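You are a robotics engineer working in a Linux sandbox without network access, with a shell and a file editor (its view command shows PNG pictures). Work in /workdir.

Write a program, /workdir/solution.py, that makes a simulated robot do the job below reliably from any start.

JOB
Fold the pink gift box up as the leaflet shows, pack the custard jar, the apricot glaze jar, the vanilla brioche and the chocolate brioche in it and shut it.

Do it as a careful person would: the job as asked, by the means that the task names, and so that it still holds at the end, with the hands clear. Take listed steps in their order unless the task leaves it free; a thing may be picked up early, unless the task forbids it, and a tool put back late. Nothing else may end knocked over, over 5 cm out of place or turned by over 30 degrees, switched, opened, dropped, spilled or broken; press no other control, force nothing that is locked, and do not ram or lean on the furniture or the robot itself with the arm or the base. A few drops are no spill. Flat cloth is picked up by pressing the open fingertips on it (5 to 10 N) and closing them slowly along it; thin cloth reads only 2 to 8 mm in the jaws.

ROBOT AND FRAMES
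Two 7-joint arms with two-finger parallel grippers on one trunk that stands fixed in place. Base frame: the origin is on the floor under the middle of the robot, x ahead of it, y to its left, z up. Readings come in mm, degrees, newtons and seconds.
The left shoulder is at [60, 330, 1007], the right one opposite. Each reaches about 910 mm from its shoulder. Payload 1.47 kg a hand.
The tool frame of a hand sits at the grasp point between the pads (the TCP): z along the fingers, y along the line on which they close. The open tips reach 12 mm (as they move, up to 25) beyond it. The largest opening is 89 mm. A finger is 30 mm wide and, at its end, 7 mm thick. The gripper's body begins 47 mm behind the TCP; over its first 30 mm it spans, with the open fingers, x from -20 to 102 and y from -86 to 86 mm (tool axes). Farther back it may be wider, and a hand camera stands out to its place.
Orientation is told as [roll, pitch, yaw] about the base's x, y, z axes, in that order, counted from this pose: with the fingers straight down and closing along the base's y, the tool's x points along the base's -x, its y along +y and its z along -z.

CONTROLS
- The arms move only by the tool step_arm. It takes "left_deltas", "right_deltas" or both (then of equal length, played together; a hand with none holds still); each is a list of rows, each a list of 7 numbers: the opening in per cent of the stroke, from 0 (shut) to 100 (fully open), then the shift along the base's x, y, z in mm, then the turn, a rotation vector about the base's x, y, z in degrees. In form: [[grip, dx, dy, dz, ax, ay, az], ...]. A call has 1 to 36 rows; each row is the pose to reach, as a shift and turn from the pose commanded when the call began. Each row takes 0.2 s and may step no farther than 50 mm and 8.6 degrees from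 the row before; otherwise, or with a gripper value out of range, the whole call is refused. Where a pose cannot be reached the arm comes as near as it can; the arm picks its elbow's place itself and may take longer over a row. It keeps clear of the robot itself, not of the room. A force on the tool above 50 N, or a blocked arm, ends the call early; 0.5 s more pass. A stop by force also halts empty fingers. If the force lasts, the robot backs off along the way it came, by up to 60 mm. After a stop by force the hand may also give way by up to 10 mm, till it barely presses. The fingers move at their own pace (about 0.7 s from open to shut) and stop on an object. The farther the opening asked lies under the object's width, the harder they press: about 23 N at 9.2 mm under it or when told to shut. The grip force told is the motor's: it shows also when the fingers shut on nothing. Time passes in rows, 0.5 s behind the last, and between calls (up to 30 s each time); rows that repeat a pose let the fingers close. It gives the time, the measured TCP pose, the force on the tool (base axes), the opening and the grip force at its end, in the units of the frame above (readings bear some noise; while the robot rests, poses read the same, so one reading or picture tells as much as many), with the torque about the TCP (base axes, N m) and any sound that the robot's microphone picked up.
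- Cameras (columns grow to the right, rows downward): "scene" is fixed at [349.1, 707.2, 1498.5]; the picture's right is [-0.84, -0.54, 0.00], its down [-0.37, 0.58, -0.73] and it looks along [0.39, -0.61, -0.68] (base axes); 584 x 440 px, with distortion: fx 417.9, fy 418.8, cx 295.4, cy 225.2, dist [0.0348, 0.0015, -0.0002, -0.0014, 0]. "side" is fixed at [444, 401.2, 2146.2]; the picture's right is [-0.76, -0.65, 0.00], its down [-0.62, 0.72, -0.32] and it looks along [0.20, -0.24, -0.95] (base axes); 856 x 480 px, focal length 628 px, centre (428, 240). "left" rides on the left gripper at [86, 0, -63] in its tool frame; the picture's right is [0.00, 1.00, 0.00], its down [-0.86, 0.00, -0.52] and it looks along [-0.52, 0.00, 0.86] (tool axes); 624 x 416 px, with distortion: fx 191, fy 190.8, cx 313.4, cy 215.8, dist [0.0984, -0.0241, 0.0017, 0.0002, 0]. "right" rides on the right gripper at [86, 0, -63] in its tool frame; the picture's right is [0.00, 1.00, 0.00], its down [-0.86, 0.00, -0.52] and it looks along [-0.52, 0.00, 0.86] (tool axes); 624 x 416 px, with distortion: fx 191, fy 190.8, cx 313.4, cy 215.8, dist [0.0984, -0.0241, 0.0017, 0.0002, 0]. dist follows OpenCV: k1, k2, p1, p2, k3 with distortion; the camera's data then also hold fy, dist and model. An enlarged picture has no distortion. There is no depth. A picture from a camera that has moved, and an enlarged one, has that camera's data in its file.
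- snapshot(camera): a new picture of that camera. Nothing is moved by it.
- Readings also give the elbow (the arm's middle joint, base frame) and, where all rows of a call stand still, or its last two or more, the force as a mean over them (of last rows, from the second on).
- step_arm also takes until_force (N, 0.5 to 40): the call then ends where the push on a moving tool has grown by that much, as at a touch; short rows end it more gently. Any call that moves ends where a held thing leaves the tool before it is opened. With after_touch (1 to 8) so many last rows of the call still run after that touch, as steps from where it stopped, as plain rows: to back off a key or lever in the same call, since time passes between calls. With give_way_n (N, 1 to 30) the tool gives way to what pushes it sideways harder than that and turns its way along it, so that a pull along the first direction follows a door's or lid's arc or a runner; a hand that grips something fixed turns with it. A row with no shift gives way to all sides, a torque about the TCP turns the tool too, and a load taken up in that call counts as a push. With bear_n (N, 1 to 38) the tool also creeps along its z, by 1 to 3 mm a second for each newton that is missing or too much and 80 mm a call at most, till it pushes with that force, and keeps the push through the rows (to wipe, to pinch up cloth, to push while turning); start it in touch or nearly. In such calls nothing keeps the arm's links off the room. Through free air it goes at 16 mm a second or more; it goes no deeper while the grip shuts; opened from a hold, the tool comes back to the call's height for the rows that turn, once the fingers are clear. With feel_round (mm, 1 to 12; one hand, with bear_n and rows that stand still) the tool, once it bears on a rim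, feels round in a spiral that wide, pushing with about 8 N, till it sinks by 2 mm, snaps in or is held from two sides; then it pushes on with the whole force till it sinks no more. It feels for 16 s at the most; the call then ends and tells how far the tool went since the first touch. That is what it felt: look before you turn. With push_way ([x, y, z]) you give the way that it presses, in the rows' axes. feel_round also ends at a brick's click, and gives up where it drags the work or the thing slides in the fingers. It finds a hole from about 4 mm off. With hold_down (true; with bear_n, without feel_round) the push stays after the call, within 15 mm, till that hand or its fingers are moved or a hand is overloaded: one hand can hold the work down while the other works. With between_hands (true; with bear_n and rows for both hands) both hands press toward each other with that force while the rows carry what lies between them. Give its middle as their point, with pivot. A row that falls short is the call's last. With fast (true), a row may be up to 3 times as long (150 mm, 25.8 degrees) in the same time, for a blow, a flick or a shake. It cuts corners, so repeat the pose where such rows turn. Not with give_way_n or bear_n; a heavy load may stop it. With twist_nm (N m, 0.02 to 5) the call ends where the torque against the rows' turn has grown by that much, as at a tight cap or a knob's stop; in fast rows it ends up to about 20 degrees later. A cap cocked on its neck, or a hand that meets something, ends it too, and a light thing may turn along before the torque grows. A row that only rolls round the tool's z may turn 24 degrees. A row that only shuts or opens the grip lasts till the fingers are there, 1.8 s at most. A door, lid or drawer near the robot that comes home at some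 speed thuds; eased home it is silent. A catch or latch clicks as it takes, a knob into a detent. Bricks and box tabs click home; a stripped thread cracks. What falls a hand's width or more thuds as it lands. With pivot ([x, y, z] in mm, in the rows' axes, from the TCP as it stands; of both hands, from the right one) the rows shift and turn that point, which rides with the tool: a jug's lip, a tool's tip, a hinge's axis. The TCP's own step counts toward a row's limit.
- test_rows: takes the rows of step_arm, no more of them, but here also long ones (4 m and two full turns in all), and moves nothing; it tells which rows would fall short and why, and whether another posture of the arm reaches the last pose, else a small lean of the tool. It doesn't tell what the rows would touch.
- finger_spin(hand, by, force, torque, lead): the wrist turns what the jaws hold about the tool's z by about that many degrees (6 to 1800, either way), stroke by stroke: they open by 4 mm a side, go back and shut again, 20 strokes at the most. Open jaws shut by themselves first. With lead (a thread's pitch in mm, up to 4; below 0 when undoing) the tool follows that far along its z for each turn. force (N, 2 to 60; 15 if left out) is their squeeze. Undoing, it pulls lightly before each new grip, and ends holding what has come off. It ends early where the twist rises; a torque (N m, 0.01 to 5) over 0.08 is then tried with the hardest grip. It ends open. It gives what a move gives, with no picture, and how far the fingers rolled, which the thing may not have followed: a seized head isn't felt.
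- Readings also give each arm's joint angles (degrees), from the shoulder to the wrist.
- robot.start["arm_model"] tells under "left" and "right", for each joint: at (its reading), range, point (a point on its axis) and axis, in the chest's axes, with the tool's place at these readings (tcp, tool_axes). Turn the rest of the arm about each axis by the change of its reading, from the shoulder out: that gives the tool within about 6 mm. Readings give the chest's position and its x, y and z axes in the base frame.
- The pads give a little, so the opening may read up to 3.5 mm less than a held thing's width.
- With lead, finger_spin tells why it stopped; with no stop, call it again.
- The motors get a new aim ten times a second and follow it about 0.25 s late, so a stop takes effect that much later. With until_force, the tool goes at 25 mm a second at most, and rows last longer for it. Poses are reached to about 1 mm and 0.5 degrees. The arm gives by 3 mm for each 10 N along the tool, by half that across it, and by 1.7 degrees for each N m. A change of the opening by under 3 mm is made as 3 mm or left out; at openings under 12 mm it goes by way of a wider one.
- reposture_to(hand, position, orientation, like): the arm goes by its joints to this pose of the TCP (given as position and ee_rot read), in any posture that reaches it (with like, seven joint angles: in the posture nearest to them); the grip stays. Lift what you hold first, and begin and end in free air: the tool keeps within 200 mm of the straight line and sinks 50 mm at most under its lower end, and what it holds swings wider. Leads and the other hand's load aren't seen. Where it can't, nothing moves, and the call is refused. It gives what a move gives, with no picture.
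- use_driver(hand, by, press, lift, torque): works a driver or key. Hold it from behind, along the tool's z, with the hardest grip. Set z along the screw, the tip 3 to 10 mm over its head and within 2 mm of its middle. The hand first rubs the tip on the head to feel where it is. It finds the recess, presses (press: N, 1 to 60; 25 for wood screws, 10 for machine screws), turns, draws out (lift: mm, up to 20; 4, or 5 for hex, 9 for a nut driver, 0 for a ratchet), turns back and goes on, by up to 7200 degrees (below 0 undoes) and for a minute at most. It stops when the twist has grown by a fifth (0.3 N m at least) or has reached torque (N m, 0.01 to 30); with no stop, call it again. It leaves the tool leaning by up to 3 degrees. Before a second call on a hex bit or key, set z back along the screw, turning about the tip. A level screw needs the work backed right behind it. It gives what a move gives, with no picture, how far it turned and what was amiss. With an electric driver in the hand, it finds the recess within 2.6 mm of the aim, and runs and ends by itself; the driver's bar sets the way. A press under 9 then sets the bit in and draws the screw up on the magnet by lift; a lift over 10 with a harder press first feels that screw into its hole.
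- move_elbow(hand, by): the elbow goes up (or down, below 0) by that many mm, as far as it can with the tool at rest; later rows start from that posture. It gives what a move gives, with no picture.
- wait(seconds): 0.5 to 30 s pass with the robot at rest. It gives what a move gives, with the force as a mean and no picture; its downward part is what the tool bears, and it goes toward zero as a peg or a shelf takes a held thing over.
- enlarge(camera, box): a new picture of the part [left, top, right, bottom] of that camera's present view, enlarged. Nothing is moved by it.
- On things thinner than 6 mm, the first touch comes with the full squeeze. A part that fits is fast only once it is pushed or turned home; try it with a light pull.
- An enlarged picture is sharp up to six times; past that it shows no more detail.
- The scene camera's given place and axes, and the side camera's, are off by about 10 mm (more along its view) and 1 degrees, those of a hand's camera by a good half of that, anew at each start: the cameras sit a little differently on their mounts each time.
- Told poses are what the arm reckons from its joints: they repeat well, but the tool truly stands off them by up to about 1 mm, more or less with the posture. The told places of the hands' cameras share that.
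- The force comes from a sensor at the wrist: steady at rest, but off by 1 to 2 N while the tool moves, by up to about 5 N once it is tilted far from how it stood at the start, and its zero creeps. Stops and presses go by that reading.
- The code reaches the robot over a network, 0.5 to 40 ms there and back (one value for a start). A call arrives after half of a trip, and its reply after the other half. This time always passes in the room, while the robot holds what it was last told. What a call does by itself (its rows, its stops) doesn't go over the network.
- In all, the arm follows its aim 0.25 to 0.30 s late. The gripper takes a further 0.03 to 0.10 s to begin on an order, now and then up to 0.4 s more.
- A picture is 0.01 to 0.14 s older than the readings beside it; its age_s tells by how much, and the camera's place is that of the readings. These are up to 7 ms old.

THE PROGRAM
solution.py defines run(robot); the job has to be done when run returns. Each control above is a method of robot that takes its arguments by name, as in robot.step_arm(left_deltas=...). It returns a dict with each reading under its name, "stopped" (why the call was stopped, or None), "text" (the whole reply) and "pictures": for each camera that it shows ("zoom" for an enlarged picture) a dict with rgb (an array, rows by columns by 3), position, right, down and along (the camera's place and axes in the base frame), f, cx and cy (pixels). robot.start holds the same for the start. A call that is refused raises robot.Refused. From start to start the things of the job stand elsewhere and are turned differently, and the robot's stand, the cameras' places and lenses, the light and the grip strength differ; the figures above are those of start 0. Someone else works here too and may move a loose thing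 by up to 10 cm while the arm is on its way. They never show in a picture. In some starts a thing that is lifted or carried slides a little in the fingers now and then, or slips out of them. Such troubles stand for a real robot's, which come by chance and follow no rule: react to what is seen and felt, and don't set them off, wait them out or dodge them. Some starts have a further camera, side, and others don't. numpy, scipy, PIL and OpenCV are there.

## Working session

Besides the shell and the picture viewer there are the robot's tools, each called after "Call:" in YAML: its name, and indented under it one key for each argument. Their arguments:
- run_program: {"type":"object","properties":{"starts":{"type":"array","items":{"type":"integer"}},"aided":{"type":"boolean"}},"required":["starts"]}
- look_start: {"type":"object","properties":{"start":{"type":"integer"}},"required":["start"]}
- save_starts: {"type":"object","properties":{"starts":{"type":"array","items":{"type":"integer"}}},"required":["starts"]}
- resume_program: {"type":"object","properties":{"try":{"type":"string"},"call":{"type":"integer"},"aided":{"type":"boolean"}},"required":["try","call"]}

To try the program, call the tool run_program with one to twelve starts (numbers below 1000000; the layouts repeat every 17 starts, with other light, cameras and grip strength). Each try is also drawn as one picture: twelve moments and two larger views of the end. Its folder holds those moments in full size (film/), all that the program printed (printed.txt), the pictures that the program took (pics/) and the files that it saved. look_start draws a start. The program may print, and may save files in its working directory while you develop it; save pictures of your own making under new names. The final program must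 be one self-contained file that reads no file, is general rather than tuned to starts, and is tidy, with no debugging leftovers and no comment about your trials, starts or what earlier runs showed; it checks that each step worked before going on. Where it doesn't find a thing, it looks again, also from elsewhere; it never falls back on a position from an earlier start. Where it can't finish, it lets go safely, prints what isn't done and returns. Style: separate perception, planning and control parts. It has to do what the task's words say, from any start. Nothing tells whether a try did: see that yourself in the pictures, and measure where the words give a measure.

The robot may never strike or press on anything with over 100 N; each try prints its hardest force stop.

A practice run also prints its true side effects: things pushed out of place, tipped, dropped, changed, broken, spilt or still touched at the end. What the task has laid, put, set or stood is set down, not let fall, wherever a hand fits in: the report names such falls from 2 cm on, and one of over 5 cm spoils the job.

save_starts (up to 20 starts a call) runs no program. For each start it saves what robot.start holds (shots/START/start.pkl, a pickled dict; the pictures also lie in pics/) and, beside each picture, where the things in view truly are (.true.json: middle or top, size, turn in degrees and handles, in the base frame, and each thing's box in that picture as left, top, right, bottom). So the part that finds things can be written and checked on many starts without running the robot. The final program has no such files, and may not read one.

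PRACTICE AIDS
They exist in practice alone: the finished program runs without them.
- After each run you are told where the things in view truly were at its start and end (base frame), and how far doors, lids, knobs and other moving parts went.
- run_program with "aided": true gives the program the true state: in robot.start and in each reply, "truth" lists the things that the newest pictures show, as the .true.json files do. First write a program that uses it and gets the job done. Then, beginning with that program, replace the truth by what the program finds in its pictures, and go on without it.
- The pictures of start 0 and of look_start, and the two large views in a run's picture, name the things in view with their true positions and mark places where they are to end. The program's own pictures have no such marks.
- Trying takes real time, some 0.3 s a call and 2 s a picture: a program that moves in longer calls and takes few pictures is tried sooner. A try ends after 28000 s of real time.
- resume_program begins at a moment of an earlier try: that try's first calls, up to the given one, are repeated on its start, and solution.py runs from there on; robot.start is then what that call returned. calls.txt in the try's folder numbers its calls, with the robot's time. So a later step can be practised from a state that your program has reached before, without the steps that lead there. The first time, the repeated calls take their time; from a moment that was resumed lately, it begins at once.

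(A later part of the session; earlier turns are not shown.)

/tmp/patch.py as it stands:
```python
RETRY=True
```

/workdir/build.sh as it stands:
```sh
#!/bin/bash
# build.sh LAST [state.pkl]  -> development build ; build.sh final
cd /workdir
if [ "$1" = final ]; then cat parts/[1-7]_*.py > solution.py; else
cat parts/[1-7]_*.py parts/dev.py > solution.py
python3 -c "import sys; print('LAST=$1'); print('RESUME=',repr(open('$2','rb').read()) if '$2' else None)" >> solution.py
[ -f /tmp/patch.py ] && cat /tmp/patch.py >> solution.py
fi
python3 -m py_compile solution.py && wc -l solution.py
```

```bash
cd /workdir && cat parts/6_job.py
```

```text
# ======================================================================================
# The steps of the job
# ======================================================================================

PLACE = {"x": 5, "y": 5, "yaw": 2}
PARK = {s: Pose((390, 500 * s, 1080), axes(-UP, (1, 0, 0)), 0) for s in SIDES}


def require(condition, complaint):
    if not condition:
        raise Trouble(complaint)


def arc(pose_at, first, last, step=5):
    return [pose_at(angle) for angle in sweep(first, last, step)]


class Job:
    def __init__(self, robot):
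        self.rig = Rig(robot)
        self.box = self.table = self.board = self.scene = None
        self.views, self.packed = [], {}

    # ---- looking

    def pictures(self, box):
        """What both hands' cameras and the scene camera show of the box."""
        self.views = [self.rig.snapshot(NAME[s]) for s in SIDES] + [self.rig.close_up(self.scene, box.corners())]
        return self.views

    def glance(self, folds=None):
        """Measure the box's place and these folds ({panel: how far it may be off}) from where the hands are."""
        box = refit_box(self.pictures(self.box), self.box, {**PLACE, **(folds or {})})
        share, count = agreement(self.views, box)
        require(share > 0.6 and count > 30, "the box does not show as it should")
        self.box = box

    def look(self, folds=None, sides=SIDES):
        """The same from above the box and, failing that, from other places."""
        for turn, higher in ((0, 0), (25, 50), (-20, 50)):
            above = Frame(self.box["x"], self.box["y"], self.box["z"] + higher, turn)
            self.rig.fly({s: LOOK[s] for s in sides}, above)
            try:
                return self.glance(folds)
            except Trouble:
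                pass
        raise Trouble("the box does not show as it should")

    def feel_height(self, box):
        """The table's height, by a touch on the blank."""
        rig = self.rig
        rig.fly({LEFT: box.frame.pose(probe_pose(200)), RIGHT: PARK[RIGHT]})
        rig.go({LEFT: probe_pose(18)}, box.frame)
        require(rig.feel(LEFT, -30 * UP, 2) is not None, "the table is not where it seems to be")
        height = rig.measured(LEFT).backed(-tip_length(0)).p[2] - CARD
        rig.go({LEFT: probe_pose(200)}, box.frame)
        return height

    def survey(self):
        """Find the blank, the table's edge and the board, and learn how the cameras sit on their mounts."""
        rig, unknown = self.rig, {"x": 50, "y": 50, "z": 50, "yaw": 10}
        views = [rig.snapshot(camera) for camera in ("scene", "left", "right")]
        self.scene = views[0]
        box = search_flat_blank(views, np.arange(620, 861, 30))
        box = fit_box(views, box, unknown, rig.mounts, (40, 30, 25, 18, 12, 8, 5, 4))
        middle = Frame(*box.frame.point((55, 0, 0)), 0)
        views = views[1:]
        for poses in SURVEY:
            rig.fly(poses, middle)
            views += [rig.snapshot(NAME[s]) for s in SIDES]
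        views.append(rig.close_up(self.scene, box.corners()))
        box = fit_box(views, box, unknown, rig.mounts)
        self.box, self.views = fit_box(views, box.but({"z": self.feel_height(box)}), PLACE, rig.mounts), views
        self.scene.set_mount(rig.mounts["scene"])
        share, count = agreement(views, self.box)
        require(share > 0.85 and count > 500, "the flat blank is not found")
        self.table = find_table_edge(views, self.box)
        require(self.table is not None, "the table's edge is not found")
        self.board = find_board(views + [self.scene], self.table)
        require(self.board is not None, "the board is not found")
        self.look()

    # ---- the front and back walls

    def bring_to_edge(self):
        """Slide the blank square to the table's edge, so that its front panel overhangs."""
        rig, lead = self.rig, vec(-4, 0, 0)
        for attempt in range(7):
            spot = working_spot(self.table, self.board, self.box, 80, margin=18)
            off = vec(*spot.local(self.box.frame.o)[:2], wrap(self.box["yaw"] - spot.yaw))
            if -6 < off[0] < 5 and -8 < off[1] < 25 and abs(off[2]) < 3:
                return
            frame = self.box.frame
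            rig.go({s: [drag_pose(s, frame, z) for z in (200, 60)] for s in SIDES}, mm=45)
            self.glance()
            if np.linalg.norm(self.box.frame.o - frame.o) < 10:
                # The blank lags behind the fingers, so they go on by a share of what was missing before.
                lead = np.clip(lead - 0.6 * off * (attempt > 0), (-12, -5, -3), (12, 5, 3))
                path = slide_path(self.board, self.box, Frame(*spot.point((*lead[:2], 0)), spot.yaw + lead[2]))
                rig.go({s: drag_pose(s, frame, 12) for s in SIDES})
                rig.go({s: drag_pose(s, frame, -2) for s in SIDES}, mm=4)
                rig.go({s: [drag_pose(s, f, -2) for f in path] for s in SIDES}, mm=10)
                rig.go({s: [drag_pose(s, path[-1], z) for z in (4, 15, 200)] for s in SIDES})
                self.box = self.box.at(spot)
            self.look()
        raise Trouble("the blank will not slide to the table's edge")

    def fold_back_wall(self):
        """Tip the blank over the table's edge to get a finger under it, hold it down and swing the wall over."""
        rig, flat = self.rig, self.box["back"] < 30
        if flat:
            self.bring_to_edge()
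        frame, first = self.box.frame, 20 if flat else self.box["back"] - 12
        swing = np.clip((rig.arm[LEFT].span(frame.pose(back_push(45))) - 668) / 3.5, 0, 15)
        push = functools.partial(back_push, swing=swing)
        beside = back_push(first, 2 * swing).shifted((0, 60, 0))
        rig.prepare(LEFT, [beside.shifted((-20, 0, 130)), beside] + arc(push, first, 142, 12), frame)
        rig.go({LEFT: beside}, frame)
        if flat:
            edge = -self.table.local(frame.point((0, -35, 0)))[0]
            rig.prepare(RIGHT, [seesaw_pose(edge, 0, 130), seesaw_pose(edge, 26), hold_from_front(60)], frame)
            rig.go({RIGHT: seesaw_pose(edge, 0, 12)}, frame)
            rig.go({RIGHT: [seesaw_pose(edge, a, -a / 17) for a in (0, 13, 26)]}, frame, mm=3)
        rig.go({LEFT: push(first)}, frame, mm=15)
        if flat:
            rig.go({RIGHT: [seesaw_pose(edge, 13), seesaw_pose(edge, 0, 10)]}, frame, mm=4)
            rig.go({RIGHT: seesaw_pose(edge, 0, 90)}, frame)
        rig.prepare(RIGHT, [hold_from_front(110), hold_from_front(-8)], frame)
        rig.go({RIGHT: hold_from_front(30)}, frame)
        rig.go({RIGHT: hold_from_front(-8)}, frame, mm=5)
        rig.go({LEFT: arc(push, first, 142, 4)}, frame, mm=15)
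        rig.wait(30)
        rig.go({LEFT: arc(push, 142, 68, 4)}, frame, mm=15)
        rig.go({LEFT: [back_push(68, swing + 12).shifted(d) for d in ((0, 62, 15), (-55, 68, 110))],
                RIGHT: [hold_from_front(15), hold_from_front(140).shifted((-20, -50, 0))]}, frame)
        self.box = self.box.but({"back": 78, "lid": -6})
        self.look({"back": 20, "lid": 8, ("back ear", LEFT): 10, ("back ear", RIGHT): 10, ("wing", LEFT): 8})
        require(self.box["back"] > 62, "the back wall does not stand")

    def fold_front_wall(self):
        """Lift the overhanging front panel, then crease it far past upright with the bottom held down."""
        rig, flat = self.rig, self.box["front"] < 30
        if flat:
            self.bring_to_edge()
        frame, first = self.box.frame, -12 if flat else self.box["front"] - 18
        before = front_push(first).shifted((-32, 0, 0))
        rig.prepare(LEFT, [hold_from_left(0, 150).shifted((-30, 60, 0)), hold_from_left(0, -5)], frame)
        rig.go({LEFT: hold_from_left(0, 15)}, frame)
        rig.prepare(RIGHT, [before.shifted((30, -60, 150)), before] + arc(front_push, first, 142, 15), frame)
        rig.go({RIGHT: [before.shifted((0, 0, 70)), before]}, frame)
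        rig.go({LEFT: hold_from_left(0, -5), RIGHT: front_push(first)}, frame, mm=8)
        rig.go({RIGHT: arc(front_push, first, 110, 4) + arc(front_push, 110, 50, 4)}, frame, mm=15)
        rig.go({LEFT: [hold_from_left(0, 12), hold_from_left(35, 12)]}, frame)
        rig.go({LEFT: hold_from_left(35, -5)}, frame, mm=5)
        rig.go({RIGHT: arc(front_push, 50, 142, 4)}, frame, mm=15)
        rig.wait(30)
        rig.go({RIGHT: arc(front_push, 142, 62, 4)}, frame, mm=15)
        rig.go({LEFT: [hold_from_left(35, 15), hold_from_left(10, 150).shifted((0, 70, 0))],
                RIGHT: [front_push(62).shifted(d) for d in ((-30, -30, 40), (-20, -70, 150))]}, frame)
        self.box = self.box.but({"front": 79})
        self.look({"front": 20, "back": 4, "lid": 4})
        require(self.box["front"] > 62, "the front wall does not stand")

    # ---- the ears

    def hold_front_wall(self, s):
        """Take the front wall in hand s and stand it upright."""
        rig, frame, angle = self.rig, self.box.frame, self.box["front"]
        rig.fly({-s: PARK[-s]})
        rig.prepare(s, [front_pinch(s, angle, 45, 190), front_pinch(s, angle, 45)], frame)
        rig.go({s: front_pinch(s, angle, 45)}, frame)
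        rig.grip({s: 0})
        require(1 < rig.measured(s).w < 6, "the front wall is not in the hand")
        rig.go({s: [front_pinch(s, 90.5), front_pinch(s, 90.5).shifted((0, 0, -3))]}, frame, mm=8)
        self.box = self.box.but({"front": 90.5})

    def carry(self, s, spot):
        """Slide the box to spot by the front wall that hand s holds."""
        held = front_pinch(s, 90.5)
        path = [self.box.frame] + slide_path(self.board, self.box, spot)
        self.rig.go({s: [f.pose(held.shifted(UP)) for f in path] + [spot.pose(held.shifted(-3 * UP))]}, mm=15, deg=3)
        self.box = self.box.at(spot)

    def free_front_wall(self, s):
        self.rig.grip({s: 40})
        self.rig.go({s: front_pinch(s, 88, 40, 170)}, self.box.frame)

    def straighten_wing(self):
        """Bend back the left wing, which raising the back wall has left in the side flap's way."""
        rig, frame, turn = self.rig, self.box.frame, functools.partial(wing_turn, self.box)
        near = turn(self.box["wing", LEFT], 45)
        rig.prepare(LEFT, [near.backed(55), near, turn(-24)], frame)
        rig.go({LEFT: near}, frame)
        rig.grip({LEFT: 0})
        rig.go({LEFT: arc(turn, self.box["wing", LEFT], -24) + arc(turn, -24, -5)}, frame, mm=10)
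        rig.grip({LEFT: 30})
        rig.go({LEFT: [turn(-5, 30).backed(42).shifted(d) for d in ((0, 0, 0), (-60, 30, 0))]}, frame)
        self.box = self.box.but({("wing", LEFT): -5})

    def fold_ears(self, s):
        """Crease both ears of side s inward while the other hand holds the front wall."""
        rig = self.rig
        room = [ear_push(s, end, 85, angle).shifted((0, s * out, 0))
                for end in (1, -1) for angle, out in ((-30, 40), (30, 0), (140, 0))]
        self.hold_front_wall(-s)
        self.carry(-s, working_spot(self.table, self.board, self.box, 84, (470, 470), room, 15))
        self.look({"back": 4, "lid": 4, ("back ear", s): 10, ("front ear", s): 5}, [s])
        if s == LEFT and self.box["wing", s] > 0:
            self.straighten_wing()
        frame, out = self.box.frame, vec(0, 45 * s, 0)
        for end, wall in ((1, "back"), (-1, "front")):
            push = functools.partial(ear_push, s, end, self.box[wall])
            first = min(self.box[wall + " ear", s], 50) - 25
            rig.prepare(s, [push(first).shifted(out + 110 * UP), push(first), push(70), push(142)], frame)
            rig.go({s: [push(first).shifted(out), push(first)]}, frame)
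            rig.go({s: arc(push, first, 142, 8)}, frame, mm=12)
            rig.wait(10)
            rig.go({s: arc(push, 142, 60, 8) + [push(60).shifted(out + 40 * UP)]}, frame, mm=12)
            self.box = self.box.but({(wall + " ear", s): 82})
        rig.shift(s, 100 * UP)
        self.free_front_wall(-s)
        self.box = self.box.but({"front": 80})
        self.look({"front": 5, "back": 5, "lid": 4, ("back ear", s): 15, ("front ear", s): 15, ("wing", s): 8})
        require(min(self.box["back ear", s], self.box["front ear", s]) > 62, f"a {NAME[s]} ear does not stay in")

    # ---- the side walls

    def square_walls(self):
        """Stand both walls upright by pressing on the left ears, then keep them so by the right ears."""
        rig, frame = self.rig, self.box.frame
        path, over = squaring_path(self.box["back"], self.box["front"]), ears_pinch(105, 45).shifted((-30, 0, 0))
        above, eased = path[0].shifted(15 * UP), path[-1].opened(path[-1].w + 5)
        rig.prepare(LEFT, [above.backed(70).shifted(45 * UP), above, eased], frame)
        rig.prepare(RIGHT, [over.shifted((-10, 0, 70)), ears_pinch(41, 45)], frame)
        rig.go({LEFT: [above.backed(40), above], RIGHT: over}, frame)
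        rig.go({LEFT: path[0]}, frame, mm=3)
        rig.go({LEFT: [pose for pose in path for _ in range(2)]}, frame)
        rig.grip({LEFT: eased.w})
        rig.go({RIGHT: ears_pinch(41, 45)}, frame)
        rig.grip({RIGHT: 0})
        require(1 < rig.measured(RIGHT).w < 7, "the right ears are not in the hand")
        rig.go({LEFT: [eased.shifted(20 * UP), eased.shifted(60 * UP).backed(70)]}, frame)
        rig.shift(RIGHT, -3 * UP)
        self.box = squared = self.box.but({"front": 89.5, "back": 89.5, ("back ear", RIGHT): 90, ("front ear", RIGHT): 90})
        self.look({"back": 8}, [LEFT])
        require(self.box["back"] > 85, "the back wall does not stand upright")
        self.box = squared

    def roll_side(self, s, spot):
        """Raise side flap s, slide the box to spot, roll the flap over the ears and press its tabs home.

        The other hand holds the box, and tips it at first to let a finger under the flap.
        """
        rig, frame = self.rig, self.box.frame
        lift, roll, rock = (functools.partial(pose_at, s) for pose_at in (flap_lift, flap_roll, flap_rock))
        first, held = 38, frame.local_pose(rig.aim[-s])
        rising = [lift(first).backed(60).shifted(90 * UP)] + arc(lift, first, 90, 35)
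        rolling = [lift(90)] + arc(roll, 0, 180, 15) + [seat_pose(s, 100)]
        rig.prepare(s, rising + [frame.local_pose(spot.pose(q)) for q in rolling], frame)
        tipped = held.turned((1, 0, 0), 25 * s, vec(0, -103 * s, 0)).shifted(3 * UP)
        rig.go({s: lift(first).backed(60), -s: tipped}, frame, deg=3)
        rig.go({s: lift(first)}, frame, mm=15)
        rig.go({-s: held}, frame, deg=3)
        rig.go({s: arc(lift, first, 90)}, frame, mm=15)
        self.box = self.box.but({("outer", s): 90})
        if np.linalg.norm(spot.o - frame.o) > 1:
            rig.go({s: [f.pose(lift(90)) for f in (frame, spot, spot)],
                    -s: [f.pose(held.shifted(z * UP)) for f, z in ((frame, 4), (spot, 4), (spot, 0))]}, mm=10)
            self.box, frame = self.box.at(spot), spot
        rig.go({s: arc(roll, 0, 180)}, frame, mm=8)
        clicks = rig.clicks
        for inward in (1, 1, 2, 3):
            if rig.clicks == clicks:
< truncated lines 276-282 >
...       self.box = self.box.but({("outer", s): 90, ("top", s): 90, ("inner", s): 90, "front": 89.5, "back": 89.5,
                                 ("back ear", s): 90, ("front ear", s): 90})

    def lean_lid(self):
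        """Bend the lid back, out of the way of the packing."""
        away = lid_lean(15).shifted((-20, -60, 0))
        self.rig.prepare(RIGHT, [away, lid_lean(15), lid_lean(-34)], self.box.frame)
        self.rig.go({RIGHT: arc(lid_lean, 15, -34, 7) + arc(lid_lean, -34, 0, 12) + [away]}, self.box.frame, mm=15)
        self.box = self.box.but({"lid": -14})

    def check_side(self, s, clicks):
        self.look({"lid": 6, ("outer", s): 15, ("top", s): 15})
        require(self.rig.clicks > clicks and self.box["outer", s] > 80, f"the {NAME[s]} wall is not locked")
        self.box = self.box.but({("outer", s): 90, ("top", s): 90})

    def fold_left_wall(self):
        clicks = self.rig.clicks
        spot = working_spot(self.table, self.board, self.box, 84, (585, 535), margin=15)
        if np.linalg.norm(spot.o - self.box.frame.o) > 20:
            self.hold_front_wall(LEFT)
            self.carry(LEFT, spot)
            self.free_front_wall(LEFT)
            self.look({"front": 8, "back": 4, "lid": 4})
        self.square_walls()
        self.roll_side(LEFT, self.box.frame)
        self.rig.grip({RIGHT: 30})
        self.rig.go({RIGHT: [ears_pinch(80, 30).shifted((-25, 0, 0)), ears_pinch(170, 30).shifted((-50, 0, 0))]}, self.box.frame)
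        self.check_side(LEFT, clicks)

    def fold_right_wall(self):
        clicks = self.rig.clicks
        self.hold_front_wall(LEFT)
        folded = self.box.but({("outer", RIGHT): 90})
        self.roll_side(RIGHT, working_spot(self.table, self.board, folded, 118, (490, 490), margin=85))
        self.lean_lid()
        self.rig.fly({RIGHT: PARK[RIGHT]})
        self.free_front_wall(LEFT)
        self.check_side(RIGHT, clicks)

    # ---- packing

    def locate(self, views, item, near, reach):
        """The item's foot, on the board or else on the table or in the box."""
        foot = find_item(views, item, near, reach, self.box["z"] + BOARD_HEIGHT)
        if foot is None or board_gap(self.board, [foot])[0] > 0:
            foot = find_item(views, item, near, reach, self.box["z"] + 1)
        return foot

    def look_for_items(self, spots):
        """Where the items stand, seen by the right hand from above these spots."""
        views = []
        for spot in spots:
            reach = spot - self.rig.arm[RIGHT].shoulder[:2]
            self.rig.fly({RIGHT: grasp_pose((*spot, self.box["z"] + 200), np.degrees(np.arctan2(*reach[::-1])), 30, 88)})
            views.append(self.rig.snapshot("right"))
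        near = np.mean(spots, axis=0)
        feet = {item: self.locate(views, item, near, 200 + abs(spots - near).max()) for item in ITEMS}
        return {item: foot for item, foot in feet.items() if foot is not None}

    def look_into_box(self):
        """Measure the box's place, and tell which items stand in it and where."""
        self.look({"lid": 5}, [RIGHT])
        frame = self.box.frame
        self.rig.go({RIGHT: grasp_pose((-25, 0, 150), 0, 30, 88)}, frame)
        view = self.rig.snapshot("right")
        feet = {item: find_item([view], item, frame.o, 110, frame.o[2] + CARD, IN_THE_BOX) for item in ITEMS}
        self.packed = {item: foot for item, foot in feet.items()
                       if foot is not None and (abs(frame.local(foot)[:2]) < (50, 85)).all()}

    def search_item(self, item):
        """Look for the item over the board and then round about.  Gives the feet of all that show."""
        middle, front = self.board.mean(axis=0), self.box.frame.point((-30, -220, 0))[:2]
        for spots in ([middle], [middle + (60, -70), middle + (-40, 60)], [front, (front + middle) / 2]):
            feet = self.look_for_items(np.array(spots))
            if item in feet:
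                return feet
        raise Trouble(f"the {item.name} is not found")

    def hover_over(self, item, foot, obstacles):
        """Bring the open hand above the item, so that it can also carry it to its place.  Gives the azimuth."""
        rig = self.rig
        for azimuth in grasp_azimuths(item, foot, rig.arm[RIGHT].shoulder, obstacles):
            down = [grasp_pose(foot + z * UP, azimuth, item.tilt, item.width + 22) for z in (110, 60, 0)]
            with contextlib.suppress(OutOfReach):
                rig.prepare(RIGHT, down + carry_path(item, foot, azimuth, self.box.frame))
                rig.go({RIGHT: down[1]})
                return azimuth
        raise Trouble(f"the {item.name} is out of reach")

    def pick_up(self, item):
        """Take the item in the right hand, following it if it is moved meanwhile.  Gives its way to the box."""
        rig, feet = self.rig, self.search_item(item)
        foot = feet.pop(item)
        obstacles = np.vstack([box_points(self.box)] + [item_points(*other) for other in feet.items()])
        for _ in range(4):
            azimuth = self.hover_over(item, foot, obstacles)
            before, foot = foot, self.locate([rig.snapshot("right")], item, foot, 120)
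            require(foot is not None, f"the {item.name} is no longer where it was")
            if np.linalg.norm(foot - before) < 10:
                break
        rig.go({RIGHT: grasp_pose(foot + 45 * UP, azimuth, item.tilt, item.width + 22)})
        require(rig.feel(RIGHT, -45 * UP, 4) is None, f"the hand cannot get round the {item.name}")
        rig.grip({RIGHT: item.squeeze})
        require(item.holds(rig.measured(RIGHT).w), f"the {item.name} is not in the hand")
        rig.go({RIGHT: rig.aim[RIGHT].shifted(8 * UP)}, mm=4, carrying=True)
        return carry_path(item, foot, azimuth, self.box.frame)

    def put_in(self, item, path):
        """Carry the item along the path and set it down at its end."""
        rig, (u, v) = self.rig, item.slot
        rig.go({RIGHT: path}, mm=28, carrying=True)
        require(item.holds(rig.measured(RIGHT).w), f"the {item.name} has slipped from the hand")
        rig.feel(RIGHT, -28 * UP, 2)
        rig.grip({RIGHT: item.width + 9})
        away = [grasp_pose(p, 0, item.tilt, item.width + 9) for p in ((u - 10, v, 55), (-40, v, 110))]
        rig.go({RIGHT: away}, self.box.frame)

    def pack(self, item):
        self.rig.fly({LEFT: PARK[LEFT]})
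        if item not in self.packed:
            self.put_in(item, self.pick_up(item))
            self.look_into_box()
        require(item in self.packed, f"the {item.name} does not stand in the box")

    # ---- the lid

    def crease_tuck(self):
        """Fold the tuck flap over in the right hand's jaws while the left hand holds the box."""
        rig = self.rig
        self.look({"lid": 5, "tuck": 10})
        frame, lid, tuck = self.box.frame, self.box["lid"], self.box["tuck"]
        rig.prepare(LEFT, [wall_pinch(-45, 170, 30), wall_pinch(-25, 50, 30)], frame)
        rig.go({LEFT: [wall_pinch(-30, 100, 30), wall_pinch(-25, 50, 30)]}, frame)
        rig.grip({LEFT: 0})
        require(4 < rig.measured(LEFT).w < 14, "the left wall is not in the hand")
        rig.shift(LEFT, -3 * UP)
        over = arc(lambda a: tuck_pinch(np.interp(a, [0, 60, 140], [lid, -8, -25]), a), tuck, 142, 6)
        back = arc(lambda a: tuck_pinch(np.interp(a, [80, 142], [lid - 2, -25]), a), 142, 80, 7)
        near = tuck_pinch(lid, tuck, 50)
        rig.prepare(RIGHT, [near.backed(60), near] + over, frame)
        rig.go({RIGHT: near}, frame)
        rig.grip({RIGHT: 0})
        require(1 < rig.measured(RIGHT).w < 6, "the tuck flap is not in the hand")
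        rig.go({RIGHT: over}, frame, mm=10)
        rig.wait(15)
        rig.go({RIGHT: back}, frame)
        rig.grip({s: 30 for s in SIDES})
        rig.go({RIGHT: back[-1].opened(30).backed(90), LEFT: wall_pinch(-40, 150, 30)}, frame)
        self.box = self.box.but({"tuck": 80})
        self.look({"lid": 8, "tuck": 15})
        require(self.box["tuck"] > 60, "the tuck flap does not stay folded")

    def crease_wings(self):
        """With a wing in each hand, bend the lid forward a little, then fold the wings."""
        rig, frame, lid = self.rig, self.box.frame, self.box["lid"]
        wing = {s: self.box["wing", s] for s in SIDES}
        bend = {s: arc(lambda a: wing_pinch(s, a, wing[s]).shifted(-1.5 * UP), lid, 30, 6)
                + arc(lambda a: wing_pinch(s, a, wing[s]), 30, 3, 6) for s in SIDES}
        fold = {s: [wing_pinch(s, 3, a) for a in np.linspace(wing[s], 78, 12)]
                + arc(lambda a: wing_pinch(s, np.interp(a, [40, 78], [11, 3]), a), 78, 40) for s in SIDES}
        near = {s: wing_pinch(s, lid, wing[s], 40) for s in SIDES}
        for s in SIDES:
            rig.prepare(s, [near[s].backed(55), near[s]] + bend[s] + fold[s], frame)
        rig.go(near, frame)
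        rig.grip({s: 0 for s in SIDES})
        require(all(1 < rig.measured(s).w < 6 for s in SIDES), "a wing is not in the hand")
        rig.go(bend, frame, mm=10)
        rig.go(fold, frame, mm=10)
        rig.grip({s: 25 for s in SIDES})
        rig.go({s: fold[s][-1].opened(25).backed(70) for s in SIDES}, frame)
        self.box = self.box.but({"lid": 11, ("wing", LEFT): 38, ("wing", RIGHT): 38})
        self.look({"lid": 8, "tuck": 5, ("wing", LEFT): 12, ("wing", RIGHT): 12})
        require(min(self.box["wing", s] for s in SIDES) > 22, "a wing does not stay folded")

    def lower_lid(self):
        """Press the wings in, push the lid down till they are between the side walls, and keep it there."""
        rig, frame, lid = self.rig, self.box.frame, self.box["lid"]
        for s in SIDES:
            beside = lid_corner(s, lid, gap=16, out=80)
            rig.prepare(s, [beside.shifted(50 * UP), beside, lid_corner(s, lid), lid_corner(s, 69)], frame)
        rig.go({s: lid_corner(s, lid, gap=16, out=80) for s in SIDES}, frame)
        rig.go({s: [lid_corner(s, lid, gap=16, out=26), lid_corner(s, lid, gap=6)] for s in SIDES}, frame, mm=6)
        rig.go({s: arc(functools.partial(lid_corner, s), lid, 52) for s in SIDES}, frame, mm=8)
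        require(all(np.linalg.norm(rig.force(s)) < 12 for s in SIDES), "the wings do not go in between the walls")
        rig.go({s: [lid_corner(s, 52, opening, out=8) for opening in (50, 65, 80)] for s in SIDES}, frame, mm=4)
        rig.go({LEFT: [lid_corner(LEFT, 52, 80, 25, out) for out in (12, 60)]}, frame)
        # Pushing the lid has drawn the box forward.
        self.box = self.box.at(Frame(*frame.point((-13, 0, 0)), frame.yaw))
        rig.go({LEFT: [lid_press(44).shifted((0, 60, 60)), lid_press(44).shifted(15 * UP)]}, self.box.frame)
        rig.shift(LEFT, -29 * UP, mm=4)
        rig.go({RIGHT: [lid_corner(RIGHT, 52, 80, 25, out) for out in (12, 110)]}, frame)
        self.box = self.box.but({"lid": 50, ("wing", LEFT): 88, ("wing", RIGHT): 88})

    def tuck_in(self):
        """Steer the tuck flap in behind the front wall while the left hand lowers the lid."""
        rig, frame = self.rig, self.box.frame
        lid, press = lid_follower(frame.local_pose(rig.aim[LEFT]))
        ready = tuck_push(50, 60, 38).shifted((-20, 0, 0))
        rig.go({LEFT: press(50), RIGHT: [ready.shifted((-20, -60, 40)), ready]}, frame)
        rig.go({RIGHT: arc(lambda a: tuck_push(50, a, 33), 60, 117, 8)}, frame, mm=8)
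        steer = [tuck_push(a, *lookup([(50, 117, 33), (63, 117, 26), (69, 110, 23)], a)) for a in sweep(50, 69, 3)]
        rig.go({LEFT: arc(press, 50, 69, 3), RIGHT: steer}, frame, mm=5)
        rig.shift(RIGHT, frame.R @ (-40, -20, 20), mm=10)
        self.box = self.box.but({"lid": 69, "tuck": 97})

    def shut_lid(self):
        rig = self.rig
        self.lower_lid()
        self.look({"x": 10, "lid": 8, "tuck": 5}, [RIGHT])
        self.tuck_in()
        self.look({"lid": 5, "tuck": 15}, [RIGHT])
        require(self.box["tuck"] > 88, "the tuck flap is not behind the front wall")
        lid, press = lid_follower(self.box.frame.local_pose(rig.aim[LEFT]))
        rig.go({LEFT: arc(press, lid, 84, 3)}, self.box.frame, mm=4)
        require(rig.feel(LEFT, -24 * UP, 10) is not None, "the lid does not come home")
        rig.shift(LEFT, 20 * UP, mm=5)
        rig.shift(LEFT, 100 * UP)
        self.box = self.box.but({"lid": 90, "tuck": 90})
        self.look({"lid": 10})
        require(self.box["lid"] > 82, "the lid does not stay shut")

    # ---- the whole job

    def set_down(self, s):
        """Lower what the hand holds till it stands, if need be from another posture of the arm."""
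        try:
            self.rig.feel(s, -200 * UP, 2)
        except OutOfReach:
            self.rig.fly({s: self.rig.aim[s].shifted(60 * UP)})
            self.rig.feel(s, -200 * UP, 2)

    def let_go(self):
        """Set down or release what the hands hold, draw them back along their fingers and raise them."""
        rig = self.rig
        rig.resume_from_measured()
        rig.aim = dict(rig.sent)
        for s in sorted(SIDES, key=lambda s: rig.grips(s)):
            with contextlib.suppress(Trouble, rig.robot.Refused):
                if rig.grips(s):
                    if rig.measured(s).w > 30:
                        self.set_down(s)
                    rig.grip({s: rig.measured(s).w + 12})
            if self.box is not None and rig.aim[s].p[2] < self.box["z"] + 250:
                with contextlib.suppress(Trouble, rig.robot.Refused):
                    rig.go({s: rig.aim[s].backed(60)}, mm=15)
                with contextlib.suppress(Trouble, rig.robot.Refused):
                    rig.shift(s, (self.box["z"] + 270 - rig.aim[s].p[2]) * UP)

    def steps(self):
        """What each step is for, the step, and how to take stock before it is tried again."""
        def review(*panels):
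            return functools.partial(self.look, {"lid": 8, **{panel: 35 for panel in panels}})

        def side(s):
            return [(part, s) for part in ("outer", "top", "inner")]

        return [("finding the blank and the board", self.survey, functools.partial(self.rig.fly, PARK)),
                ("folding the back wall", self.fold_back_wall, review("back")),
                ("folding the front wall", self.fold_front_wall, review("front")),
                *[(f"folding the {NAME[s]} ears", functools.partial(self.fold_ears, s),
                   review("front", "back", ("front ear", s), ("back ear", s))) for s in SIDES],
                ("folding the left wall", self.fold_left_wall, review("front", "back", *side(LEFT))),
                ("folding the right wall", self.fold_right_wall, review(*side(RIGHT))),
                *[(f"packing the {item.name}", functools.partial(self.pack, item), self.look_into_box) for item in ITEMS],
                ("folding the tuck flap", self.crease_tuck, review("tuck")),
                ("folding the lid's wings", self.crease_wings, review(("wing", LEFT), ("wing", RIGHT))),
                ("shutting the lid", self.shut_lid, review("lid", "tuck"))]
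```

```bash
cd /workdir && ./build.sh final && sed -n 270,284p parts/6_job.py && ls runs | tail -5
```

```text
1895 solution.py
                    -s: [f.pose(held.shifted(z * UP)) for f, z in ((frame, 4), (spot, 4), (spot, 0))]}, mm=10)
            self.box, frame = self.box.at(spot), spot
        rig.go({s: arc(roll, 0, 180)}, frame, mm=8)
        clicks = rig.clicks
        for inward in (1, 1, 2, 3):
            if rig.clicks == clicks:
                rig.go({s: [rock(-2)] * 3 + arc(rock, -2, -7, 1) + arc(rock, -7, inward, 1) + [rock(inward)]}, frame)
        rig.grip({s: 30})
        rig.go({s: [roll(180).opened(30).shifted(d) for d in ((-10, 0, 30), (-30, 10 * s, 75))]}, frame)
        rig.go({s: [seat_pose(s, 100), seat_pose(s, 82)]}, frame)
        rig.feel(s, -30 * UP, 25)
        rig.go({s: [seat_pose(s, 110), seat_pose(s, 170).shifted((-30, 30 * s, 0))]}, frame)
        self.box = self.box.but({("outer", s): 90, ("top", s): 90, ("inner", s): 90, "front": 89.5, "back": 89.5,
                                 ("back ear", s): 90, ("front ear", s): 90})

086_start11
087_start12
087_start2
087_start4
087_start5
```

```bash
cd /workdir && cat parts/5_control.py
```

```text
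# ======================================================================================
# Control: moving the arms and reading them
# ======================================================================================

STROKE = 88.9


class OutOfReach(Trouble):
    """An arm cannot take a pose."""


class Slipped(Trouble):
    """What the hand carried has left it."""


def trouble_of(reply):
    if not reply["stopped"]:
        return OutOfReach("a pose is out of reach")
    return Slipped("a thing slipped") if "left the tool" in reply["stopped"] else Trouble(reply["stopped"])


def last_row(reply, count):
    """The number of the row in which a call of count rows has ended early."""
    row = re.search(r"row (\d+)", reply["stopped"] or reply["text"])
    return min(int(row.group(1)), count) if row else count


class Rig:
    """The two arms and their cameras."""

    def __init__(self, robot):
        self.robot = robot
        self.readings = robot.start
        chest, turn = np.array(robot.start["chest position"]), np.array(robot.start["chest axes"]).T
        self.arm = {s: Arm(robot.start["arm_model"][NAME[s]], chest, turn) for s in SIDES}
        self.sent = {s: self.measured(s) for s in SIDES}
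        self.aim = dict(self.sent)
        self.mounts = {camera: np.zeros(6) for camera in MOUNT_DOUBT}
        self.clicks = 0

    # ---- readings

    def note(self, reply):
        self.readings = reply
        self.clicks += sum(line.count("click") for line in reply["text"].split("\n") if "heard" in line)
        return reply

    def measured(self, s):
        turn = Rotation.from_euler("xyz", self.readings[NAME[s] + "_ee_rot"], degrees=True).as_matrix()
        return Pose(self.readings[NAME[s] + "_position"], turn @ TOOL_DOWN, self.readings[NAME[s] + "_opening"])

    def force(self, s):
        return np.array(self.readings[NAME[s] + "_wrist_force"], float)

    def grips(self, s):
        """Whether something keeps the jaws from closing as far as they were told to."""
        return self.measured(s).w > self.sent[s].w + 1.5

    def arm_balls(self, s):
        """Balls that cover an arm between its shoulder and its wrist."""
        pose, elbow = self.measured(s), np.array(self.readings[NAME[s] + "_elbow"], float)
        wrist = pose.backed(247).p
        chain = np.vstack([np.linspace(self.arm[s].shoulder, elbow, 6), np.linspace(elbow, wrist, 8)])
        return np.column_stack([chain, np.full(len(chain), 85.0)])

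    def view(self, camera, picture):
        view = View(camera, picture, self.mounts[camera])
        for s in SIDES:
            if NAME[s] != camera:
                view.hide_balls(self.arm_balls(s))
                view.hide_balls(hand_balls(self.measured(s)) + (0, 0, 0, 8))
        return view

    def snapshot(self, camera):
        return self.view(camera, self.robot.snapshot(camera=camera)["pictures"][camera])

    def close_up(self, view, points):
        """A new, enlarged picture of these points by the camera of view, which has not moved."""
        pixels = view.project(points)
        low, high = np.maximum(pixels.min(axis=0) - 12, 0), np.minimum(pixels.max(axis=0) + 12, view.size)
        if (high - low).min() < 24:
            return view
        reply = self.robot.enlarge(camera=view.camera, box=[int(x) for x in (*low, *high)])
        return self.view(view.camera, reply["pictures"]["zoom"])

    # ---- paths

    def swing_spin(self, s, pose):
        """The tool's lean and its spin, counted so that the camera never passes the arm's own shoulder."""
        z = pose.R[:, 2]
        axis = np.cross(-UP, z)
        swing = axis / max(np.linalg.norm(axis), 1e-9) * np.degrees(np.arctan2(np.linalg.norm(axis), -z[2]))
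        rest = from_rotvec(-swing) @ pose.R @ TOOL_DOWN
        spin = np.degrees(np.arctan2(rest[1, 0], rest[0, 0]))
        reach = pose.backed(150).p - self.arm[s].shoulder
        azimuth = np.degrees(np.arctan2(reach[1], reach[0]))
        return vec(swing[0], swing[1], azimuth + s * ((s * (spin - azimuth)) % 360))

    def rows(self, starts, paths, mm, deg):
        """The hands' paths in step with each other, cut into rows of at most mm and deg."""
        rows, last = [], dict(starts)
        for i in range(max(len(path) for path in paths.values())):
            goal = {s: path[min(i, len(path) - 1)] for s, path in paths.items()}
            turn = {s: (self.swing_spin(s, last[s]), self.swing_spin(s, goal[s])) for s in paths}
            count = max(max(np.linalg.norm(goal[s].p - last[s].p) / mm,
                            1.1 * np.linalg.norm(turn[s][1] - turn[s][0]) / deg) for s in paths)
            count = max(1, int(np.ceil(count - 1e-6)))
            for t in np.arange(1, count + 1) / count:
                row = {}
                for s in paths:
                    a, b, spin = turn[s][0] + t * (turn[s][1] - turn[s][0])
                    R = from_rotvec((a, b, 0)) @ rot(UP, spin) @ TOOL_DOWN
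                    tip = (1 - t) * last[s].backed(-20).p + t * goal[s].backed(-20).p
                    row[s] = Pose(tip, R, goal[s].w).backed(20)
                rows.append(row)
            last = goal
        return rows

    def deltas(self, rows):
        """The rows as the robot takes them: from the last commanded pose, turns counted on past a half."""
        arguments = {}
        for s in rows[0]:
            lines, turn = [], np.zeros(3)
            for row in rows:
                short = to_rotvec(row[s].R @ self.sent[s].R.T)
                long = short * (1 - 360 / max(np.linalg.norm(short), 1e-6))
                turn = short if np.linalg.norm(short - turn) <= np.linalg.norm(long - turn) else long
                grip = np.clip(100 * row[s].w / STROKE, 0, 100)
                lines.append([float(x) for x in (grip, *(row[s].p - self.sent[s].p), *turn)])
            arguments[NAME[s] + "_deltas"] = lines
        return arguments

    def one_call(self, rows):
        """How many of the rows fit into one call."""
        for i, row in enumerate(rows[:36]):
            if any(np.linalg.norm(to_rotvec(row[s].R @ self.sent[s].R.T)) > 160 for s in row):
                return max(i, 1)
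        return min(len(rows), 36)

    def resume_from_measured(self):
        self.sent = {s: self.measured(s).opened(self.sent[s].w) for s in SIDES}

    # ---- moves

    def go(self, paths, frame=None, mm=40, deg=8, carrying=False):
        """Move the hands along their paths ({side: pose or poses}, in frame if one is given)."""
        paths = {s: path if isinstance(path, list) else [path] for s, path in paths.items()}
        paths = {s: [frame.pose(q) if frame else q for q in path] for s, path in paths.items()}
        rows, hitches = self.rows(self.sent, paths, mm, deg), 0
        while rows:
            count = self.one_call(rows)
            reply = self.note(self.robot.step_arm(**self.deltas(rows[:count])))
            self.sent.update(rows[count - 1])
            stopped = reply["stopped"] or ""
            if not stopped and "out of reach" not in reply["text"]:
                self.aim.update(rows[count - 1])
                rows = rows[count:]
                continue
            done, hitches = last_row(reply, count), hitches + 1
            self.sent.update(rows[done - 1])
            if stopped:
                self.resume_from_measured()
                goes_on = "left the tool" in stopped and not carrying
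            elif self.fell_short_by_little(reply["text"]):
                goes_on = True
                if done == len(rows):
                    return self.aim.update(rows[-1])
            else:
                goes_on, done = hitches < 4 and self.raise_elbows(reply["text"]), done - 1
            if not goes_on or hitches > 8:
                self.aim = dict(self.sent)
                raise trouble_of(reply)
            rest = rows[min(done, len(rows) - 1):]
            rows = self.rows(self.sent, {s: [row.get(s, self.aim[s]) for row in rest] for s in SIDES}, mm + 1, deg + 0.5)

    def fell_short_by_little(self, text):
        """Note where the hands that fell short have stayed, and tell whether that is near enough."""
        little = True
        for s in SIDES:
            miss = re.search(NAME[s] + r" hand out of reach.*?short by ([\d.]+) mm and ([\d.]+) deg", text)
            if miss:
                mm, deg = map(float, miss.groups())
                self.sent[s] = Pose((self.sent[s] if mm < 2 else self.measured(s)).p, self.measured(s).R, self.sent[s].w)
                little &= mm <= 3 and deg <= 6
        return little

    def raise_elbows(self, text):
        """Raise the elbow of each arm that fell short, and tell whether one has moved."""
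        before = np.r_[self.joints(LEFT), self.joints(RIGHT)]
        for s in SIDES:
            if NAME[s] + " hand out of reach" in text:
                with contextlib.suppress(self.robot.Refused):
                    self.note(self.robot.move_elbow(hand=NAME[s], by=250))
        return abs(np.r_[self.joints(LEFT), self.joints(RIGHT)] - before).max() > 3

    def shift(self, s, by, mm=40):
        self.go({s: self.aim[s].shifted(by)}, mm=mm)

    def grip(self, openings):
        self.go({s: [self.aim[s].opened(w)] * 4 for s, w in openings.items()})

    def feel(self, s, by, force):
        """Move straight on until the push has grown by force.  Gives how far it went, or None if it met nothing."""
        start, way = self.sent[s], unit(by)
        rows = self.rows(self.sent, {s: [start.shifted(by)]}, max(2.0, np.linalg.norm(by) / 35), 8)
        reply = self.note(self.robot.step_arm(**self.deltas(rows), until_force=force))
        stopped = reply["stopped"]
        if not stopped and "out of reach" in reply["text"]:
            self.sent.update(rows[last_row(reply, len(rows)) - 1])
            little = self.fell_short_by_little(reply["text"])
            self.aim[s] = self.sent[s]
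            if not little:
                raise trouble_of(reply)
            return None
        gone = (self.measured(s).p - start.p) @ way
        self.aim[s] = self.sent[s] = start.shifted(way * gone if stopped else by)
        if stopped and "as much as was asked" not in stopped:
            self.resume_from_measured()
            self.aim = dict(self.sent)
            raise trouble_of(reply)
        return gone if stopped else None

    def wait(self, seconds):
        self.note(self.robot.wait(seconds=seconds))

    # ---- postures

    def joints(self, s):
        return np.array(self.readings[NAME[s] + "_joint angles"], float)

    def reposture(self, s, pose, joints):
        angles = Rotation.from_matrix(pose.R @ TOOL_DOWN).as_euler("xyz", degrees=True)
        try:
            reply = self.note(self.robot.reposture_to(hand=NAME[s], position=pose.p.tolist(),
                                                      orientation=angles.tolist(), like=joints.tolist()))
        except self.robot.Refused:
            return False
        self.aim[s] = self.sent[s] = Pose(pose.p, pose.R, self.sent[s].w)
        if reply["stopped"]:
            self.resume_from_measured()
        return not reply["stopped"]

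    def reaches(self, s, path):
        """Whether the arm can follow this path from where it is."""
        path = path[::len(path) // 20 + 1] + path[-1:]
        rows = self.rows(self.sent, {s: path}, 400, 50)
        return "fall short" not in self.robot.test_rows(**self.deltas(rows[:36]))["text"]

    def fly(self, poses, frame=None):
        """Bring the hands through free air to these poses, and the arms into their plain postures."""
        poses = {s: frame.pose(q) if frame else q for s, q in poses.items()}
        with contextlib.suppress(OutOfReach):
            self.go(poses, mm=45)
        for s, pose in poses.items():
            for joints in itertools.islice(self.arm[s].postures(pose), 3):
                there = np.linalg.norm(self.sent[s].p - pose.p) < 1
                if there and abs(joints - self.joints(s)).max() < 25 or self.reposture(s, pose, joints):
                    break

    def prepare(self, s, path, frame=None):
        """Go to the path's first pose, in free air, and take a posture from which the rest is in reach."""
        first, *rest = [frame.pose(q) if frame else q for q in path]
        with contextlib.suppress(OutOfReach):
            self.go({s: first}, mm=45)
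            if self.reaches(s, rest):
                return
        for joints in self.arm[s].postures(first):
            if self.reposture(s, first, joints) and self.reaches(s, rest):
                self.go({s: first})
                return
        raise OutOfReach(f"the {NAME[s]} arm cannot follow its path")
```

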